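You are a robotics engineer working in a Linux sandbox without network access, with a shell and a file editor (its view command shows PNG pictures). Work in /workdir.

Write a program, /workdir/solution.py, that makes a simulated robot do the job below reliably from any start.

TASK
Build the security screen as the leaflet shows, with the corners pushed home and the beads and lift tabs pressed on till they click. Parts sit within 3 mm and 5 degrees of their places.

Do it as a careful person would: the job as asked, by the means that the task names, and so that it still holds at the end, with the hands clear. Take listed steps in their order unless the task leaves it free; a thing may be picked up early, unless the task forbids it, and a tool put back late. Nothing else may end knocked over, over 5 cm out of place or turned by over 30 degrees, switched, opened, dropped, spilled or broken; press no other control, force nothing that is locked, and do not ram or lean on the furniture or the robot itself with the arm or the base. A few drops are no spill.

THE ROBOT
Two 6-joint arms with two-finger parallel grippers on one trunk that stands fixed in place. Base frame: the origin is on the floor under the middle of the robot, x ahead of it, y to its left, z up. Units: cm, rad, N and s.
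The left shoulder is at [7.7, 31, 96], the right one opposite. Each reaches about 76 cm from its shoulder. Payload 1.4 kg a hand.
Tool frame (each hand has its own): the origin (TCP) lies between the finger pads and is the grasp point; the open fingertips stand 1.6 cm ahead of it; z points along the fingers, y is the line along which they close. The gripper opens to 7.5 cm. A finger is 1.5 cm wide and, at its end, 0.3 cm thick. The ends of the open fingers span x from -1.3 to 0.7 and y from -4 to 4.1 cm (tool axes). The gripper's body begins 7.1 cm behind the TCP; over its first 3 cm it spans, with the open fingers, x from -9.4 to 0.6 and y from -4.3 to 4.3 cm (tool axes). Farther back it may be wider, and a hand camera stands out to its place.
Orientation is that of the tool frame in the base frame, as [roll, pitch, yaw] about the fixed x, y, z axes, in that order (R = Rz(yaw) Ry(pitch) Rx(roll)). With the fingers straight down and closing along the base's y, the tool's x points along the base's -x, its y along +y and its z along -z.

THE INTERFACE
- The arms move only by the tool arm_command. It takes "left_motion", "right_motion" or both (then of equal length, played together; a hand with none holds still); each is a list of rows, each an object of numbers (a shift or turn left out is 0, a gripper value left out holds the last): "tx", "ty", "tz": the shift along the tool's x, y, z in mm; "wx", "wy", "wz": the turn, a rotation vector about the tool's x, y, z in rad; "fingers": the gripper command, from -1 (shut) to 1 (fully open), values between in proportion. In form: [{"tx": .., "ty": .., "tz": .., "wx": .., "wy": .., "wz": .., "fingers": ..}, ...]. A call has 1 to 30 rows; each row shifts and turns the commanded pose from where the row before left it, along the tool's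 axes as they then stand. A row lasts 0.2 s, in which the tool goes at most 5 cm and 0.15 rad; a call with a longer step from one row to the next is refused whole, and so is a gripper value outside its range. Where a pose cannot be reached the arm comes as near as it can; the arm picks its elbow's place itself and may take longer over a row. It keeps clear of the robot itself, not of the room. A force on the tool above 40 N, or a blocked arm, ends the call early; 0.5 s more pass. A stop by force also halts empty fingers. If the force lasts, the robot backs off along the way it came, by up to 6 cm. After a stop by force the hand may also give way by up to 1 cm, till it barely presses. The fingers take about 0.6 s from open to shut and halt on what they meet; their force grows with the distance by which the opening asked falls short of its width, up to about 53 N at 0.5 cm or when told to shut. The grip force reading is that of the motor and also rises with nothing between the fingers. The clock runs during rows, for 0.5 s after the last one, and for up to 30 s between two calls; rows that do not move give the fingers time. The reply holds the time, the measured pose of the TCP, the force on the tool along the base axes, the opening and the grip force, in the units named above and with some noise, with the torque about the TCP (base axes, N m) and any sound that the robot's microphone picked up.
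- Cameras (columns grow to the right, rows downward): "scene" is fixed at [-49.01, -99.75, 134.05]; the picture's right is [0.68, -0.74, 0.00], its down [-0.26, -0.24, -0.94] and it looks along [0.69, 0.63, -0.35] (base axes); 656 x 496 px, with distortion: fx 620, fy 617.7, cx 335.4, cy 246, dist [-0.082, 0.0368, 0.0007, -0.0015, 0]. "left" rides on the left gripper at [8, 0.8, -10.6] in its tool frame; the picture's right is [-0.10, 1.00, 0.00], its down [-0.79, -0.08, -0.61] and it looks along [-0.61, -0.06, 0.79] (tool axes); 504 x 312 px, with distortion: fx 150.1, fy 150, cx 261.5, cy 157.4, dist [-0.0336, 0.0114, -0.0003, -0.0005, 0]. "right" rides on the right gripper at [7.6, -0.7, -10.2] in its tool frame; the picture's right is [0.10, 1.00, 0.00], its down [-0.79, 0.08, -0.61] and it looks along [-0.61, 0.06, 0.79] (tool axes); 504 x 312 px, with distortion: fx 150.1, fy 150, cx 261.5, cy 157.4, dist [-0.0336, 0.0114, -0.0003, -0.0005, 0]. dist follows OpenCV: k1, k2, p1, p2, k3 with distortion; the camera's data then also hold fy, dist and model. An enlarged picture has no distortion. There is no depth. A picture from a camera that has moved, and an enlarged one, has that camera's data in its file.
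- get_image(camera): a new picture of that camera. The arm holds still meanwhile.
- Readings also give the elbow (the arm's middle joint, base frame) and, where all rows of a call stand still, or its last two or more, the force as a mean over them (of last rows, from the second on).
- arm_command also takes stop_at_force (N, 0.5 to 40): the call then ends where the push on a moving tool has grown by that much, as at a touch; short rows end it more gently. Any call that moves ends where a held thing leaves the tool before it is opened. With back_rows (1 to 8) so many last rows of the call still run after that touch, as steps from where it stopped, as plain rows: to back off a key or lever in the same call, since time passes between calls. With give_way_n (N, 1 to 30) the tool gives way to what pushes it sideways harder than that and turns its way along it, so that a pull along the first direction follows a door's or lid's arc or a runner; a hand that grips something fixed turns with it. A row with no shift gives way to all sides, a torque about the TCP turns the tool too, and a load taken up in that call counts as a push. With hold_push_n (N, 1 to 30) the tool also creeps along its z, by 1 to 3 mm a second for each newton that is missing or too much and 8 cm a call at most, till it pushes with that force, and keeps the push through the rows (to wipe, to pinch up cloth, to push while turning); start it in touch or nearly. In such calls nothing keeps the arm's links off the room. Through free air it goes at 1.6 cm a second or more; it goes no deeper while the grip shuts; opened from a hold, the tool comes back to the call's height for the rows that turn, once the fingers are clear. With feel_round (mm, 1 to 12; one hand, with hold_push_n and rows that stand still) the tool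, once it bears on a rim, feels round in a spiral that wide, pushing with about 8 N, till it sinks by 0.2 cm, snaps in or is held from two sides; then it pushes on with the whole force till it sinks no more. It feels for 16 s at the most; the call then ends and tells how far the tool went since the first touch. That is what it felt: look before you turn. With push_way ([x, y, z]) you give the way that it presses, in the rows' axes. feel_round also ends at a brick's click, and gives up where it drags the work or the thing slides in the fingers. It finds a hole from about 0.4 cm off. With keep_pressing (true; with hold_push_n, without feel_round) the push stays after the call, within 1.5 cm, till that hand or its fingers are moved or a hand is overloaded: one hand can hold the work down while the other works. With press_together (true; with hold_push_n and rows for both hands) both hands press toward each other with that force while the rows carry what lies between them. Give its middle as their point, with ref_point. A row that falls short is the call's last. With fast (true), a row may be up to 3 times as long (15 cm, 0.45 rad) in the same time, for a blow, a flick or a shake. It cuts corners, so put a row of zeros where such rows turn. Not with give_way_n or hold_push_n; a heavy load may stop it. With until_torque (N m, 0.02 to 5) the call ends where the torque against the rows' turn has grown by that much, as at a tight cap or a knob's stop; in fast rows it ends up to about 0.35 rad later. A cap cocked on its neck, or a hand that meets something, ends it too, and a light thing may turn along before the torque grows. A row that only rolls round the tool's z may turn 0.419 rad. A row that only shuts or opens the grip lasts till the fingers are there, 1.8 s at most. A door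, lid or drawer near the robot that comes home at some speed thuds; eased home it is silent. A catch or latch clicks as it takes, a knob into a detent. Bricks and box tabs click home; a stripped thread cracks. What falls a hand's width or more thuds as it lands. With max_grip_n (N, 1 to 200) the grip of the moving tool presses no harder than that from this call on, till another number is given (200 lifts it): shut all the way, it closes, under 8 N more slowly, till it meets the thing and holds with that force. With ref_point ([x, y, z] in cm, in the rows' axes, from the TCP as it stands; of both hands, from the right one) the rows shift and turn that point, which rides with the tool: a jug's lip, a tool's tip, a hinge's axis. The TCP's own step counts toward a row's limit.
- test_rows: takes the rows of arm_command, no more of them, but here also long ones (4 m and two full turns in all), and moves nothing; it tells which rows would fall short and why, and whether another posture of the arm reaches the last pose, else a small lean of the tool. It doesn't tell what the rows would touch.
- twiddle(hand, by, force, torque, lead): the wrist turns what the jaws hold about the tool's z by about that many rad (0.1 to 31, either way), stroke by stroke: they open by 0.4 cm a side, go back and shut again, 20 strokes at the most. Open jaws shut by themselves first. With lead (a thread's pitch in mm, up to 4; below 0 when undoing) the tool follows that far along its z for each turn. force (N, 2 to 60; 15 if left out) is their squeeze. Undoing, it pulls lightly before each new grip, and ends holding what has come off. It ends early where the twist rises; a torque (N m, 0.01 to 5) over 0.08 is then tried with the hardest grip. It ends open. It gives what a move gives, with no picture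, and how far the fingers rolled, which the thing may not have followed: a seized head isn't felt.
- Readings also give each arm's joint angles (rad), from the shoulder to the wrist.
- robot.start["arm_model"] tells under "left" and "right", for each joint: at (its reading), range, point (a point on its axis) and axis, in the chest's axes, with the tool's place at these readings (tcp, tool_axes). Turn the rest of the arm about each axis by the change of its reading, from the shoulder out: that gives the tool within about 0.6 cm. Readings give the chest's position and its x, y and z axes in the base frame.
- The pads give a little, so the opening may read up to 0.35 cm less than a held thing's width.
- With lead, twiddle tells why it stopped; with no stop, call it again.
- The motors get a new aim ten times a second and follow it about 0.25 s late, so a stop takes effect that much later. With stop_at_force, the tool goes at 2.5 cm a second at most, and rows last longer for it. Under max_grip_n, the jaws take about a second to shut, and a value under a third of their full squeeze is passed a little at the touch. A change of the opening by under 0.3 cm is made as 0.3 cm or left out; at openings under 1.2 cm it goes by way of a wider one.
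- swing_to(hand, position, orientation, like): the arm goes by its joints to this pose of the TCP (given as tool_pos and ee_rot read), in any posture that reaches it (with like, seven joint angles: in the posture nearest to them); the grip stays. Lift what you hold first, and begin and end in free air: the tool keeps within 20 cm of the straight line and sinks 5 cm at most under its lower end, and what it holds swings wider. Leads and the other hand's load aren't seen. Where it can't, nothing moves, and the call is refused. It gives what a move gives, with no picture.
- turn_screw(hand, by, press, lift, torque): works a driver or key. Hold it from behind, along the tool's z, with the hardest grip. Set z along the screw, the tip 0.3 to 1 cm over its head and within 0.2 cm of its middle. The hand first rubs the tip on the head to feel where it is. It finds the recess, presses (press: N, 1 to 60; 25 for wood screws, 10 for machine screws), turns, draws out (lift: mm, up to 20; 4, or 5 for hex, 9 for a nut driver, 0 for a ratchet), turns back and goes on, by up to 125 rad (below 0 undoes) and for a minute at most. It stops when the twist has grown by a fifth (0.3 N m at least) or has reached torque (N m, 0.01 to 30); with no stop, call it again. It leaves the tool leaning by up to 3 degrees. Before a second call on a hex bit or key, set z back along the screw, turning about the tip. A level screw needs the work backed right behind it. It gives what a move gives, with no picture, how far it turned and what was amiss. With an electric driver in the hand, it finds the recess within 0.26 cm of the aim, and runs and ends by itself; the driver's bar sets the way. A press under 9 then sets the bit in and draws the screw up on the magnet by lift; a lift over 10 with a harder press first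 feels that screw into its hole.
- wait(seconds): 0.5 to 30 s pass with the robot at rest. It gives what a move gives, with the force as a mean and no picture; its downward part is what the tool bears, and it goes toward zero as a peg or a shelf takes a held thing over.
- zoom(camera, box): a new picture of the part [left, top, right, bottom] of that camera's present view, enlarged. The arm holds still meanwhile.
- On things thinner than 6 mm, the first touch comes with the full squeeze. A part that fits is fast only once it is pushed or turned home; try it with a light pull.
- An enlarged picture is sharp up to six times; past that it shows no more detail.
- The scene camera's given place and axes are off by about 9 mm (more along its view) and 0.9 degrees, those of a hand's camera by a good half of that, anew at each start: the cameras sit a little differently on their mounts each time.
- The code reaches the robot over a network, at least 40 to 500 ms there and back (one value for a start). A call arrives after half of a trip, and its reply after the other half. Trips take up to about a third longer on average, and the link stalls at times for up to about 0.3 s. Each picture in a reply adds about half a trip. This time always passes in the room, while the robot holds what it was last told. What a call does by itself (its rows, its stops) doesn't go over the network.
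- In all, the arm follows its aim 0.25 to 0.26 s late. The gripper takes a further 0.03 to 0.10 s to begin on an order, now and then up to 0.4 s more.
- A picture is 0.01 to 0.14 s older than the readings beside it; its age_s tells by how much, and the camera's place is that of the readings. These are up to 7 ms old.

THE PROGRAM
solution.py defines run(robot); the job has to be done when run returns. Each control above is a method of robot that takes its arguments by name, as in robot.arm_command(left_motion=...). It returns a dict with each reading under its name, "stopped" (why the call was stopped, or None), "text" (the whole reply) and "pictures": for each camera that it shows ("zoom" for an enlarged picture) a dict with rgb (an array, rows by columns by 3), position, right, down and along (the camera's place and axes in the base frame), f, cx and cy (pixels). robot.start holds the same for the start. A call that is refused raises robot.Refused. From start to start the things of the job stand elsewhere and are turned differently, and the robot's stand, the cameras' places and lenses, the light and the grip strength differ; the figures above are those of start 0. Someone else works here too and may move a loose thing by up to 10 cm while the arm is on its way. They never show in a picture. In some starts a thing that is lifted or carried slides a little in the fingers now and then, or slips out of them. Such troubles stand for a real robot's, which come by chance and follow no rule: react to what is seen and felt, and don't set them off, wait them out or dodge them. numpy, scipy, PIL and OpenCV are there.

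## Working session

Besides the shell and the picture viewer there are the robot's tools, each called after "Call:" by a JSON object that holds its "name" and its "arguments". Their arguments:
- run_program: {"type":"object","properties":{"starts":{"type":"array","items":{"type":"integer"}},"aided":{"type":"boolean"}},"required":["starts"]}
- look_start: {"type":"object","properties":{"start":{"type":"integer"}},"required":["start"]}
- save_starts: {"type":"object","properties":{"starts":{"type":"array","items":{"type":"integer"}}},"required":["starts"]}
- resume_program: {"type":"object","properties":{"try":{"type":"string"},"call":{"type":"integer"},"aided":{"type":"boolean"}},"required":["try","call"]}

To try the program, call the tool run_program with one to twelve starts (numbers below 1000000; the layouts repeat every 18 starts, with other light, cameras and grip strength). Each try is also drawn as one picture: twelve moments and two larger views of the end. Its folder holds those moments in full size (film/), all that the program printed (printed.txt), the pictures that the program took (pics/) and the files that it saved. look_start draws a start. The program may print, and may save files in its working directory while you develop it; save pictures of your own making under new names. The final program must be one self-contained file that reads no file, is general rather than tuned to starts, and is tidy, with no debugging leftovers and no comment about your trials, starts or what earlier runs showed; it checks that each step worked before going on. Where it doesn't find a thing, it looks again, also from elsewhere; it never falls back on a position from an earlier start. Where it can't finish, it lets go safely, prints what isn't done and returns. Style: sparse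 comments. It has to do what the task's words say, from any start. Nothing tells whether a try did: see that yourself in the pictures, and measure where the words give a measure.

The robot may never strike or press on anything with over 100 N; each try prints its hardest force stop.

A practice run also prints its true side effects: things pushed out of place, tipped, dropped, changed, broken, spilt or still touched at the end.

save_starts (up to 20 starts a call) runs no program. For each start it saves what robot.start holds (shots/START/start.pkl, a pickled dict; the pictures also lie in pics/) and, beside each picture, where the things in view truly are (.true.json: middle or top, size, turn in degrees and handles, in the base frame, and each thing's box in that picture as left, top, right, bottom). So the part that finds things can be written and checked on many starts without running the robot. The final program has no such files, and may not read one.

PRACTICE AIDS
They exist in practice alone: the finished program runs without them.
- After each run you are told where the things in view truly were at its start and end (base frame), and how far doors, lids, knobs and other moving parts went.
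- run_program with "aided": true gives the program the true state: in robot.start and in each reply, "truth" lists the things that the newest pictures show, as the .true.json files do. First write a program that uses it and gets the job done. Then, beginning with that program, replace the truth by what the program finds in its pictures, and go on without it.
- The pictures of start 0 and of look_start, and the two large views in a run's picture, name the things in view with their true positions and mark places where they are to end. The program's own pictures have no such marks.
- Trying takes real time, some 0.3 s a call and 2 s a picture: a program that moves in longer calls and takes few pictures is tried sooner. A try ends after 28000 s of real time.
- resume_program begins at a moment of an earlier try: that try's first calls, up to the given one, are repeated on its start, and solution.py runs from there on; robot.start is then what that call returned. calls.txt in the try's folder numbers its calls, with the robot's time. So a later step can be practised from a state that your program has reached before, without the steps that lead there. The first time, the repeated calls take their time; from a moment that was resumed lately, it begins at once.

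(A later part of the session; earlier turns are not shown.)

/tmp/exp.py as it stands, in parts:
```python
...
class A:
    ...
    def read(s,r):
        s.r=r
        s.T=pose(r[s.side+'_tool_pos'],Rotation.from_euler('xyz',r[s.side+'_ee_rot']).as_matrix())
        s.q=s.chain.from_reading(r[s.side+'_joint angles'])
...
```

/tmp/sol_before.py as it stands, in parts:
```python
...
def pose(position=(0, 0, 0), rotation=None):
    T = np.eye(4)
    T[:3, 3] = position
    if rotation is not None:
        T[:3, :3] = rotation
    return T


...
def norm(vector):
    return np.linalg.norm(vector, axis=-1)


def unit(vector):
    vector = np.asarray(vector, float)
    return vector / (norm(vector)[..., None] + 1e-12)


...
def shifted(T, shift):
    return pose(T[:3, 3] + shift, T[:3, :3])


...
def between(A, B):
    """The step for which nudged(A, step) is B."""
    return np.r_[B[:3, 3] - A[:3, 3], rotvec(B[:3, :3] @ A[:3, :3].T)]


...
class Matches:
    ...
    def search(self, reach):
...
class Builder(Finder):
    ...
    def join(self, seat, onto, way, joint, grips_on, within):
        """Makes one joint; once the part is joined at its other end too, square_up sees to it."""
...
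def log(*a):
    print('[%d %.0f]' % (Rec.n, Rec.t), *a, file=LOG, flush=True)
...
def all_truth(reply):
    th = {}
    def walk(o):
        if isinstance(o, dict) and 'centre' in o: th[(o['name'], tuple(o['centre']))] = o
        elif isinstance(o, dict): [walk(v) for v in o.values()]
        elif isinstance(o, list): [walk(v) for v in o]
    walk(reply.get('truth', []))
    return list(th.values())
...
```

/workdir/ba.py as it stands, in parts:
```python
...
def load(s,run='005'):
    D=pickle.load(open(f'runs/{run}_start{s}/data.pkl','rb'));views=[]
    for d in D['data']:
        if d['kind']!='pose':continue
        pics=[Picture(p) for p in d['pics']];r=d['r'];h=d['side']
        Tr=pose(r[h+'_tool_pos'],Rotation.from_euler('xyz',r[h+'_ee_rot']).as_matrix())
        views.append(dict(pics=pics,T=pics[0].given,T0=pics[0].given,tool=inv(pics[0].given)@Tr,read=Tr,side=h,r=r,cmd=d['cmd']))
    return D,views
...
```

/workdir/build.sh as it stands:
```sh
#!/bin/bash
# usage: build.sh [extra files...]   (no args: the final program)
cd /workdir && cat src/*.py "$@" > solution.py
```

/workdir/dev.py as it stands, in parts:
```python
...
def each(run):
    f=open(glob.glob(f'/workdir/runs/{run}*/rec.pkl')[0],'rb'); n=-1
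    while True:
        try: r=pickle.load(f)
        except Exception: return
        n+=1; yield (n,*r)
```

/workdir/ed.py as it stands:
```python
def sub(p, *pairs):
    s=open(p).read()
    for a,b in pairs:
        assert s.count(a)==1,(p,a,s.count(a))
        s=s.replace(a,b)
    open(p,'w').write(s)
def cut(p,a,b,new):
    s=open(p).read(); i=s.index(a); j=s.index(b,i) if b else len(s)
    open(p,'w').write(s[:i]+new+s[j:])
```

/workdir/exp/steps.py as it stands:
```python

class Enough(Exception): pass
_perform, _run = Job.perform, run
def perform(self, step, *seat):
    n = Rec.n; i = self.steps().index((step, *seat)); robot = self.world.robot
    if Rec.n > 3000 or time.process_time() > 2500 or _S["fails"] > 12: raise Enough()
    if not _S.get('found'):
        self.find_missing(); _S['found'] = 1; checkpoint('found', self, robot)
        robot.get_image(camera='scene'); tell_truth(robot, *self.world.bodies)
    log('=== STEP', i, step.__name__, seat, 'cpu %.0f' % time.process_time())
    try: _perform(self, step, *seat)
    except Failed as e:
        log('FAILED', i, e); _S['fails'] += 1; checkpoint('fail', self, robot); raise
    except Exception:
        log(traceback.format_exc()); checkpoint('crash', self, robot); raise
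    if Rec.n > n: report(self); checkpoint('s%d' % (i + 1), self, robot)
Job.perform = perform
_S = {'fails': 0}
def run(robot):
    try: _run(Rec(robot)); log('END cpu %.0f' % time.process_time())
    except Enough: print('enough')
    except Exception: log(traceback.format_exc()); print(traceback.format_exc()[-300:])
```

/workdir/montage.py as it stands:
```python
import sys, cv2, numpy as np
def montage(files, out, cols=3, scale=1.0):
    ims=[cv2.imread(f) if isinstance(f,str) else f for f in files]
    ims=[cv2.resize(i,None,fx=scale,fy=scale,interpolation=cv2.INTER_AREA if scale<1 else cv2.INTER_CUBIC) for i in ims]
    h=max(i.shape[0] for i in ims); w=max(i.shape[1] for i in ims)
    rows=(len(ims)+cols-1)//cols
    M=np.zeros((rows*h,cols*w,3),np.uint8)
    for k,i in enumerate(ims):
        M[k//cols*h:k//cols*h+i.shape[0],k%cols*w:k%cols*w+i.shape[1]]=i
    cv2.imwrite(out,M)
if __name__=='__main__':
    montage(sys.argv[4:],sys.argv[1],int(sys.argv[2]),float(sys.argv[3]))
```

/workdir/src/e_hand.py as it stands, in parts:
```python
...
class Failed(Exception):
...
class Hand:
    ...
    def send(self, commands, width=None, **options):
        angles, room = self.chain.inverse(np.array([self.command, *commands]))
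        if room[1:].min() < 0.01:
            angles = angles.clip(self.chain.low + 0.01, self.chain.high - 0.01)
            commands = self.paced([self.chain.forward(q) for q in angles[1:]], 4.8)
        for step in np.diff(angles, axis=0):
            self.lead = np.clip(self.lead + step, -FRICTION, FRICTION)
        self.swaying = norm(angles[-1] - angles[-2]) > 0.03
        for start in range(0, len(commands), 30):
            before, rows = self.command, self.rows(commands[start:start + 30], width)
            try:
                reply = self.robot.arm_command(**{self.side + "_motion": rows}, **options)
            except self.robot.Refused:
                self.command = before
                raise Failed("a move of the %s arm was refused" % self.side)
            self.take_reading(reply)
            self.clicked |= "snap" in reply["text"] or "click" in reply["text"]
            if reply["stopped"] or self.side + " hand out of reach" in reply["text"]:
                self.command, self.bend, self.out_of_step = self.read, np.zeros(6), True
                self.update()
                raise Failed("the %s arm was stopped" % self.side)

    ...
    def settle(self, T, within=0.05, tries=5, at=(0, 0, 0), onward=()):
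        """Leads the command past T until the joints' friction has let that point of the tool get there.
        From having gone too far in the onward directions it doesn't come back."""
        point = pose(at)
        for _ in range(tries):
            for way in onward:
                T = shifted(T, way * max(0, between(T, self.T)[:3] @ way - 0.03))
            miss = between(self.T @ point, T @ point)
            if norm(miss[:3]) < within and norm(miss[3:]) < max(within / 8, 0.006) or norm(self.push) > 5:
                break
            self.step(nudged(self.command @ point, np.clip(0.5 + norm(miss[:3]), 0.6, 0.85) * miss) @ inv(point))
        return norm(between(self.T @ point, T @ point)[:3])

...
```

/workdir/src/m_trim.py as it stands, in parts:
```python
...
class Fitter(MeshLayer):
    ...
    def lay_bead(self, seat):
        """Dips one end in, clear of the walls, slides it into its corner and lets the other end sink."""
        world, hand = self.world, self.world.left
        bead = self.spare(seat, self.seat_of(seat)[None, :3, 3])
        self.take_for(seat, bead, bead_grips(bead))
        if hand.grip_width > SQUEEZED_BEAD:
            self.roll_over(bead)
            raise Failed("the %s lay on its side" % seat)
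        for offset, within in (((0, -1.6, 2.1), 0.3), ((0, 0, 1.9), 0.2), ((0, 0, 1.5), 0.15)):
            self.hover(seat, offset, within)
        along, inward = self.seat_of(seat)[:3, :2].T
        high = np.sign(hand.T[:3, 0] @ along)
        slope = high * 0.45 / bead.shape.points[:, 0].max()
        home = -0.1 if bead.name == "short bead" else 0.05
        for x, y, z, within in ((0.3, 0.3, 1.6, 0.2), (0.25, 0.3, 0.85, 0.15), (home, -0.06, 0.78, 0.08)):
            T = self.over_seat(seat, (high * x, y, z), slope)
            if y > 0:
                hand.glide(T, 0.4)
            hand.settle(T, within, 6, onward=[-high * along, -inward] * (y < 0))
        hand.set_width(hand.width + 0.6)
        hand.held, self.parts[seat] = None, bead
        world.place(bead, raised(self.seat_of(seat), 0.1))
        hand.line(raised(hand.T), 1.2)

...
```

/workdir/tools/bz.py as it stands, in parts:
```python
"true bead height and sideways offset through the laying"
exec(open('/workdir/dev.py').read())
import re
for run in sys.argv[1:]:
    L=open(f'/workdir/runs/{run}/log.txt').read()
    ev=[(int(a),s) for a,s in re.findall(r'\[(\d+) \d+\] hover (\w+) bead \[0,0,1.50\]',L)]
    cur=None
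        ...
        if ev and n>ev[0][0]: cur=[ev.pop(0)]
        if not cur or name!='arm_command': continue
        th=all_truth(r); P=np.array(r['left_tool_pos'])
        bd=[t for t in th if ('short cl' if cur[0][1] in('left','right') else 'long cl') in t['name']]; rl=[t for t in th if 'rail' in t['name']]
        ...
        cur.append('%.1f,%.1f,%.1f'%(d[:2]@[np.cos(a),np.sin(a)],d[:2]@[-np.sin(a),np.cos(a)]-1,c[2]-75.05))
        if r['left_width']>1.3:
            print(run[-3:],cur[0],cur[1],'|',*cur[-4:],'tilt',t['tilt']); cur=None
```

```bash
cd /workdir; python3 - <<'E'
import json,glob,numpy as np,re
calls=[l.split() for l in open('/workdir/runs/037_start130/calls.txt')]
z=[c for c in calls if c[3] in('zoom','get_image')]
fs=sorted(glob.glob('/workdir/runs/037_start130/pics/*_zoom.json'),key=lambda f:int(f.split('/')[-1].split('_')[0]))
last=None; out=[]
for c,f in zip(z,fs):
    if int(c[0])<1650: continue
    j=json.load(open(f)); p=np.array(j['position'])
    if last is None or np.linalg.norm(p-last)>7:
        out.append('%s#%s(%d,%d,%d)'%(c[0],f.split('/')[-1].split('_')[0],*(p-[0,0,74])))
        last=p
print(' '.join(out))
E
```

```text
1650#1716(47,39,16) 1725#1792(28,53,28) 1728#1795(40,43,29) 1732#1799(24,29,36) 1740#1807(49,39,17) 1749#1816(37,-1,22) 1752#1819(49,39,13) 1755#1823(37,-1,22) 1757#1825(49,39,13) 1759#1827(37,-1,22) 1761#1829(49,38,13) 1763#1831(37,-1,22) 1765#1833(48,38,13) 1767#1835(37,-1,22) 1769#1837(48,38,13) 1771#1839(37,-1,22) 1773#1841(48,38,13) 1775#1843(37,-1,22) 1777#1845(48,38,13) 1779#1847(37,-1,22) 1781#1849(48,38,13) 1790#1858(34,28,30) 1798#1866(47,39,17) 1810#1878(20,0,31) 1813#1881(48,38,13) 1816#1884(20,0,31) 1818#1886(48,38,13) 1820#1888(20,0,31) 1822#1890(48,38,13) 1824#1892(20,0,31) 1826#1894(48,38,13) 1828#1896(20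,0,31) 1830#1898(48,38,13) 1832#1900(20,0,31) 1834#1902(47,38,13) 1836#1904(20,0,31) 1838#1906(47,38,13) 1840#1908(20,0,31) 1842#1910(47,38,13) 1844#1912(20,0,31) 1846#1914(47,38,13) 1848#1916(20,0,31) 1850#1918(47,38,13) 1852#1920(20,0,31) 1854#1922(47,38,13) 1856#1924(20,0,31) 1858#1926(47,38,13) 1867#1935(23,29,36) 1875#1943(27,55,16) 1887#1956(46,41,16) 1905#1974(27,10,16) 1909#1978(28,0,15) 1919#1988(35,6,19) 1925#1994(29,-7,29) 1951#2020(37,-18,15) 1957#2027(22,29,36) 1971#2041(27,42,15) 1981#2051(22,5,26) 1984#2054(27,43,12) 1987#2057(22,5,26) 1989#2059(27,43,12) 1991#2061(22,5,26) 1993#2063(27,43,12) 1995#2065(22,5,26) 1997#2067(27,42,12) 1999#2069(22,5,26) 2001#2071(27,42,12) 2003#2073(22,5,26) 2005#2075(27,42,12) 2007#2077(22,5,26) 2009#2079(27,42,12) 2011#2081(22,5,26) 2013#2083(27,42,12) 2025#2095(23,29,36) 2049#2119(25,-8,13) 2064#2135(29,-13,21) 2067#2138(40,-12,20) 2072#2143(33,2,26) 2076#2147(23,29,36) 2102#2173(33,3,14) 2116#2187(46,44,14) 2132#2203(27,54,13) 2136#2207(40,56,15) 2148#2219(34,50,26) 2152#2223(23,29,36) 2179#2251(30,54,16) 2192#2264(47,41,16) 2208#2280(28,56,16) 2213#2285(38,58,15) 2230#2302(35,6,19) 2236#2308(29,-7,28) 2264#2336(33,-13,15) 2271#2344(22,29,36) 2278#2351(33,28,30) 2286#2359(23,29,36) 2293#2366(33,29,25) 2301#2374(26,-4,14) 2312#2385(46,44,13) 2350#2423(45,32,16) 2366#2439(45,44,16) 2382#2455(23,29,36) 2391#2464(46,38,16) 2402#2476(21,2,21) 2405#2479(46,38,13) 2408#2482(21,2,21) 2410#2484(46,38,13) 2412#2486(21,2,21) 2414#2488(46,38,13) 2416#2490(21,2,21) 2418#2492(46,38,13) 2420#2494(21,2,21) 2422#2496(46,38,13) 2424#2498(21,2,21) 2426#2500(46,38,13) 2428#2502(21,2,21) 2430#2504(46,38,13) 2432#2506(21,2,21) 2434#2508(46,38,13) 2436#2510(21,2,21) 2438#2512(46,38,13) 2440#2514(21,2,21) 2442#2516(46,38,13) 2470#2544(37,25,16)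 2484#2558(37,36,16) 2533#2608(16,0,21) 2539#2614(31,-2,25) 2545#2620(38,-11,21) 2549#2624(22,29,36) 2557#2632(47,38,16) 2572#2647(21,2,22) 2575#2650(47,38,13) 2578#2653(21,2,22) 2580#2655(47,38,13) 2582#2657(21,2,22) 2584#2659(47,38,13) 2586#2661(21,2,22) 2588#2663(47,38,13) 2590#2665(21,2,22) 2592#2667(47,38,13) 2594#2669(21,2,22) 2596#2671(46,38,13) 2598#2673(21,2,22) 2600#2675(46,38,13) 2602#2677(21,2,22) 2604#2679(46,38,13) 2606#2681(21,2,22) 2608#2683(46,38,13) 2617#2692(23,30,36) 2628#2704(30,8,16) 2642#2718(46,41,16) 2684#2760(45,32,16) 2699#2775(44,44,16) 2714#2790(33,28,31) 2723#2799(46,38,16) 2738#2814(21,2,21) 2741#2817(46,38,13) 2744#2820(21,2,21) 2746#2822(46,38,13) 2748#2824(21,2,21) 2750#2826(46,38,13) 2752#2828(21,2,21) 2754#2830(46,38,13) 2756#2832(21,2,21) 2758#2834(46,38,13) 2760#2836(21,2,21) 2762#2838(46,38,13) 2764#2840(21,2,21) 2766#2842(46,38,13) 2768#2844(21,2,21) 2770#2846(46,38,13) 2772#2848(21,2,21) 2774#2850(46,38,13) 2803#2880(37,25,16) 2819#2896(36,36,16) 2867#2944(29,2,17) 2875#2952(29,-16,13) 2888#2965(49,-16,14) 2905#2983(50,-5,16) 2923#3001(37,7,19) 2929#3007(29,-7,29) 2956#3034(33,-13,15) 2963#3041(22,29,36) 2971#3049(25,-5,14) 2983#3061(46,44,13) 2998#3076(26,9,13) 3003#3081(28,-3,15) 3019#3098(23,-6,30) 3022#3101(29,-16,25) 3026#3105(33,28,31) 3034#3113(22,29,36) 3042#3121(27,18,15) 3052#3131(16,-5,36) 3055#3134(28,17,12) 3058#3137(16,-5,36) 3060#3139(28,18,12) 3062#3141(16,-5,36) 3064#3143(28,18,12) 3066#3145(16,-5,36) 3068#3147(28,18,12) 3070#3149(16,-5,36) 3072#3151(28,18,12) 3074#3153(16,-5,36) 3076#3155(28,18,12) 3085#3164(22,29,36) 3111#3190(16,-11,17) 3125#3204(46,40,17) 3167#3246(45,32,16) 3181#3260(44,44,16) 3198#3278(22,30,36) 3206#3286(45,39,16) 3219#3299(20,0,31) 3222#3302(46,38,13) 3225#3305(20,0,31) 3227#3307(46,38,13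) 3229#3309(20,0,31) 3231#3311(46,38,13) 3233#3313(20,0,31) 3235#3315(46,38,13) 3237#3317(20,0,31) 3239#3319(46,38,13) 3241#3321(20,0,31) 3243#3323(46,38,13) 3245#3325(20,0,31) 3247#3327(46,38,13) 3249#3329(20,0,31) 3251#3331(46,38,13) 3253#3333(20,0,31) 3255#3335(46,38,13) 3257#3337(20,0,31) 3259#3339(46,38,13) 3261#3341(20,0,31) 3263#3343(45,38,13) 3291#3371(36,25,16) 3305#3385(36,36,16) 3349#3429(27,55,28) 3352#3432(40,48,28) 3356#3436(22,29,36) 3364#3445(26,57,16) 3374#3455(46,41,16) 3415#3496(36,25,16) 3430#3511(36,36,16) 3446#3527(22,29,36) 3455#3536(45,39,16) 3466#3547(21,2,21) 3469#3550(46,38,13) 3472#3553(21,2,21) 3474#3555(45,38,13) 3476#3557(21,2,21) 3478#3559(45,38,13) 3480#3561(21,2,21) 3482#3563(45,38,13) 3484#3565(21,2,21) 3486#3567(45,38,13) 3488#3569(21,2,21) 3490#3571(45,38,13) 3492#3573(21,2,21) 3494#3575(45,38,13) 3496#3577(21,2,21) 3498#3579(45,38,13) 3500#3581(21,2,21) 3502#3583(45,38,13) 3504#3585(21,2,21) 3506#3587(45,38,13) 3508#3589(21,2,21) 3510#3591(45,38,13) 3512#3593(21,2,21) 3514#3595(45,38,13) 3516#3597(21,2,21) 3518#3599(45,38,13) 3520#3601(21,2,21) 3522#3603(45,38,13) 3524#3605(21,2,21) 3526#3607(45,38,13) 3528#3609(21,2,21) 3530#3611(45,38,13) 3532#3613(21,2,21) 3534#3615(45,38,13) 3560#3641(36,25,16) 3576#3657(36,37,16) 3613#3695(33,58,17) 3617#3699(28,58,7) 3629#3711(49,60,8) 3643#3725(57,52,16) 3660#3742(38,7,20) 3667#3749(29,-7,29) 3693#3775(37,-14,15) 3699#3781(22,29,36) 3708#3790(25,-9,12) 3723#3805(45,45,12) 3739#3822(27,9,13) 3743#3826(29,-3,15) 3755#3838(35,6,19) 3760#3843(29,-7,29) 3787#3870(38,-19,15) 3793#3876(22,29,36) 3820#3903(24,-14,11) 3831#3914(45,46,11) 3857#3940(44,38,16) 3870#3953(34,0,11) 3881#3964(41,1,19) 3891#3974(28,12,25) 3896#3979(35,-2,17) 3909#3993(26,28,17) 3936#4020(25,-36,17) 3947#4031(32,-24,6) 3957#4041(25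,-11,25) 3964#4048(20,-14,17) 3978#4062(27,32,18) 4003#4087(32,28,25) 4011#4095(27,38,16) 4021#4105(36,-4,31) 4024#4108(27,38,13) 4027#4111(36,-4,31) 4029#4113(27,38,13) 4031#4115(36,-4,31) 4033#4117(28,38,13) 4035#4119(36,-4,31) 4037#4121(28,38,13) 4039#4123(36,-4,31) 4041#4125(28,38,13) 4043#4127(36,-4,31) 4045#4129(28,38,13) 4047#4131(36,-4,31) 4049#4133(28,38,13) 4051#4135(36,-4,31) 4053#4137(28,38,13) 4055#4139(36,-4,31) 4057#4141(28,38,13) 4059#4143(36,-4,31) 4061#4145(28,38,13) 4063#4147(36,-4,31) 4065#4149(28,38,13) 4067#4151(36,-4,31) 4069#4153(28,38,13) 4071#4155(36,-4,31) 4073#4157(28,38,13) 4075#4159(36,-4,31) 4077#4161(28,38,13) 4079#4163(36,-4,31) 4081#4165(28,38,13) 4083#4167(36,-4,31) 4085#4169(28,38,13) 4095#4179(21,30,36) 4106#4190(27,18,15) 4120#4205(17,-5,36) 4123#4208(28,18,12) 4126#4211(17,-5,36) 4128#4213(28,18,12) 4130#4215(17,-5,36) 4132#4217(28,18,12) 4134#4219(17,-5,36) 4136#4221(28,18,12) 4138#4223(17,-5,36) 4140#4225(28,18,12) 4142#4227(17,-5,36) 4144#4229(28,18,12) 4146#4231(17,-5,36) 4148#4233(28,19,12) 4158#4243(21,30,36)
```

```bash
cd /workdir; cat > /tmp/z.py <<'E'
exec(open('/workdir/dev.py').read())
import re
for run in sys.argv[1:]:
    L=open(f'/workdir/runs/{run}/log.txt').read()
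    picks=[(int(a),s) for a,s in re.findall(r'\[(\d+) \d+\] pick left (<\w+ bead.*)',L)]
    hov=[(int(a),s) for a,s in re.findall(r'\[(\d+) \d+\] hover (\w+) bead \[0,0,1.50\]',L)]
    R={n:(name,r) for n,name,k,r in each(run) if n>picks[0][0] and name=='arm_command'}
    for n,s in hov:
        p=[q for q in picks if q[0]<n][-1]
        g=[m for m in R if m>p[0] and R[m][1]['left_width']<1.2][0]
        def dz(m):
            r=R[m][1]; P=np.array(r['left_tool_pos']); bd=[t for t in all_truth(r) if 'bead' in t['name']]
            t=min(bd,key=lambda t:norm(np.array(t['centre'])-P)); return '%.2f'%(P[2]-t['centre'][2])
        h=[m for m in R if m>n][0]
        press=re.search(r'press 3.0 off \[([^\]]*)\]',L[L.index('[%d '%n):])[1].split()[2]
        print(run[-3:],s,re.sub(r'grip.* at|<|>','',p[1]),'read-bead at pick',dz(g),'at hover',dz(h),'press dz',press)
E
python3 /tmp/z.py 038_start130 038_start132 038_start133
```

```text
130 left short bead [ 33.4 -13.1]  [0.4 0.  2.3] tilt 0) read-bead at pick 1.94 at hover 1.37 press dz 0.1
130 right short bead [ 33.6 -14.1]  [-0.7 -0.   2.4] tilt 14) read-bead at pick 2.10 at hover 1.46 press dz 0.11
130 bottom brown bead [ 37.  -16.8]  [-3.1  0.   2.4] tilt 21) read-bead at pick 1.94 at hover 1.25 press dz 0.11
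130 top black bead [27.  -9.4]  [-2.7  0.   2.3] tilt 0) read-bead at pick 1.90 at hover 1.28 press dz -0.19
130 top black bead [27.5 -4.1]  [-2.7  0.   2.3] tilt -0) read-bead at pick 1.82 at hover 1.37 press dz 0.1
132 left short bead [ 27.7 -18.9]  [0.8 0.  2.4] tilt 21) read-bead at pick 1.46 at hover 1.08 press dz 0.17
132 right short bead [42.6 -8.6]  [0.8 0.  2.4] tilt 21) read-bead at pick 1.67 at hover 1.34 press dz 0.08
132 bottom brown bead [ 51.1 -12. ]  [-3.4  0.   2.3] tilt 35) read-bead at pick 1.34 at hover 1.99 press dz 0.11
132 top black bead [ 26.3 -20.1]  [3.  0.  2.4] tilt 14) read-bead at pick 1.47 at hover 1.14 press dz 0.07
133 left short bead [50.5  1.9]  [0.3 0.  2.4] tilt -7) read-bead at pick 2.23 at hover 1.87 press dz 0.13
133 right short bead [ 33.4 -22.8]  [1.1 0.  2.3] tilt 35) read-bead at pick 2.09 at hover 1.23 press dz 0.11
133 bottom brown bead [ 55.9 -10.6]  [-3.4  0.   2.3] tilt 35) read-bead at pick 2.24 at hover 1.76 press dz 0.02
133 top black bead [ 34.6 -15. ]  [3.  0.  2.4] tilt 14) read-bead at pick 1.97 at hover 1.36 press dz 0.03
```

```bash
cd /workdir; python3 - <<'E'
exec(open('ed.py').read())
sub('src/e_hand.py',
('''From having gone too far in the onward directions it doesn't come back."""
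        point = pose(at)
        for _ in range(tries):
            for way in onward:
                T = shifted(T, way * max(0, between(T, self.T)[:3] @ way - 0.03))
''','''It may stay too far by as much as the onward vectors."""
        point, aim = pose(at), T
        for _ in range(tries):
            past = between(aim, self.T)[:3]
            T = shifted(aim, sum(unit(way) * np.clip(past @ unit(way) - 0.03, 0, norm(way)) for way in onward))
'''),
('''                raise Failed("the %s arm was stopped" % self.side)''',
 '''                raise Failed("the %s arm %s" % (self.side, (reply["stopped"] or "fell short").split(";")[0]))'''))
sub('src/m_trim.py',
('(0.25, 0.3, 0.85, 0.15), (home, -0.06, 0.78, 0.08)','(0.25, 0.3, 0.77, 0.15), (home, -0.06, 0.7, 0.08)'),
('onward=[-high * along, -inward]','onward=[-high * along, -0.08 * inward]'))
E
grep -h "FAILED" runs/*/log.txt | grep -i "mesh\|FAILED 1[23] " | sed -E 's/^\[[0-9 ]*\] //' | sort | uniq -c; cat src/l_mesh.py | sed -n '/def lay_mesh/,/def covered/p' | head -120
```

```text
      2 FAILED 11 the mesh does not drop into the frame
      1 FAILED 11 the mesh is not where it was
      8 FAILED 12 no grip brings the mesh into the frame
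      2 FAILED 12 the fingers met something at the mesh
      1 FAILED 13 the fingers met something at the short bead
      3 FAILED 13 the left bead does not click
      1 FAILED 13 the mesh does not drop into the frame
      1 FAILED no grip brings the mesh into the frame
      1 FAILED the mesh does not drop into the frame
      1 FAILED the mesh met something on its way down
    def lay_mesh(self):
        """Sets the far edge on the flanges, lets the near edge down on one finger, and draws that finger out."""
        world, hand = self.world, self.world.right
        if "mesh" in self.parts:
            return
        mesh = world.named("mesh")[0]
        if not hand.held:
            self.take_mesh(mesh)
        hold, slope = self.mesh_plan
        self.set_edge(mesh, slope)
        slope = self.first_workable(mesh, [(abs(s - np.arcsin(mesh.T[2, 0])), hold, s) for s in SLOPES])[2]
        if not slope:
            raise Failed("the hand has no room to let the mesh down")
        self.hold_down(apply(self.parts["left rail"].T, (0, -0.2, HEIGHT)), 5)
        path, low = self.lowering(mesh, *hold, slope)
        slip = between(sloping(self.screen("left rail"), slope, 0.4) @ at_edge(*hold), hand.T)
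        with suppress(Failed):
            for width in (1.5, 3, CRADLE):
                hand.send([hand.command], width)
            world.place(mesh, sloping(self.screen("left rail"), low))
            hand.follow([nudged(T, slip * share) for T, share in zip(path, np.linspace(0.9, 0, len(path)))], 0.8)
            self.let_up()
            self.true_up(mesh)
        self.hold_down(apply(self.screen("left rail"), (1.8 - MESH_LONG, 0, 1.2)), 8)
        hand.held, self.parts["mesh"], mesh.shape = None, mesh, SHAPES["laid mesh"]
        world.place(mesh, self.seat_of("mesh"))
        hand.ramp(shifted(hand.command, 4 * self.screen()[:3, 0]), 0.3)
        self.let_up()
        hand.line(raised(hand.T, 4))
        self.park(hand)

    def hold_down(self, point, force):
        hand = self.world.left
        with suppress(Failed):
            self.touch(hand, point)
            hand.bear_down(2.0, 1.2)
            hand.press(hand.T, -force * UP)

    def let_up(self):
        hand = self.world.left
        hand.press(hand.T, -0.5 * UP)
        hand.line(raised(hand.T))

    def true_up(self, mesh):
        """Moves the finger that carries the mesh's near edge until that edge is over its seat."""
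        world, hand = self.world, self.world.right
        self.vantage(world.left, self.outline(CORNERS))
        world.doubt([mesh], 0.4, 0.03)
        self.unsettle(0.2, 0.015)
        for _ in range(2):
            self.watch_mesh(mesh)
            miss = self.mesh_miss(mesh).diagonal().clip(-1, 1)
            miss[0] *= miss[0] < -0.3
            if abs(miss).max() < 0.1:
                break
            hand.settle(shifted(hand.T, self.screen()[:3, :2] @ miss), 0.05, 3)
            world.doubt([mesh], norm(miss), norm(miss) / 20)

    def mesh_miss(self, mesh):
        """How far the middles of the mesh's left and right edge are from their seats, in the screen's axes."""
        return np.array([(x, 0) - apply(inv(self.screen(rail)) @ mesh.T, (x, 0, 0))[:2]
                         for x, rail in ((-MESH_LONG, "left rail"), (MESH_LONG, "right rail"))])

    def watch_mesh(self, mesh, checked=()):
        self.world.doubt([mesh], 0.08, 0.015, lying=False)
        self.unsettle(0.04, 0.004)
        self.inspect(self.world.left, checked, np.vstack([mesh.points, self.outline(CORNERS)]))

    def covered(self, rail, place):
```

```bash
cd /workdir; diff -r old/src_036 src | grep '^[<>]' | cut -c1-170; ./build.sh; tools/m3 031_start95 031_start85; ./build.sh harness.py exp/trace.py exp/steps.py; sed -i 's/Rec.n > 3000/Rec.n > 4500/' solution.py exp/steps.py
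```

```text
<                 raise Failed("the %s arm was stopped" % self.side)
>                 raise Failed("the %s arm %s" % (self.side, (reply["stopped"] or "fell short").split(";")[0]))
<         From having gone too far in the onward directions it doesn't come back."""
<         point = pose(at)
>         It may stay too far by as much as the onward vectors."""
>         point, aim = pose(at), T
<             for way in onward:
<                 T = shifted(T, way * max(0, between(T, self.T)[:3] @ way - 0.03))
>             past = between(aim, self.T)[:3]
>             T = shifted(aim, sum(unit(way) * np.clip(past @ unit(way) - 0.03, 0, norm(way)) for way in onward))
<         for x, y, z, within in ((0.3, 0.3, 1.6, 0.2), (0.25, 0.3, 0.85, 0.15), (home, -0.06, 0.78, 0.08)):
>         for x, y, z, within in ((0.3, 0.3, 1.6, 0.2), (0.25, 0.3, 0.77, 0.15), (home, -0.06, 0.7, 0.08)):
<             hand.settle(T, within, 6, onward=[-high * along, -inward] * (y < 0))
>             hand.settle(T, within, 6, onward=[-high * along, -0.08 * inward] * (y < 0))
031_start85 [35. 7.] | F 3 the short rail RAKE [0. 0. 0.] 0 cost inf; [-1. -1. 32.] 18 cost 3.9; [-1. -1. 32.] 18 cost 3.9; [-1. -1. 32.] 18 cost 0.0; => step 22 t 1009 cpu 12 relays 7 standups 2
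031_start95 [35. 12.] [0. 0. 0.] 0 cost inf; [-4. -1. 32.] 21 cost 4.9; [-4. -1. 32.] 21 cost 5.0; [-4. -1. 32.] 18 cost 0.0; => step 22 t 1092 cpu 12 relays 9 standups 2
```

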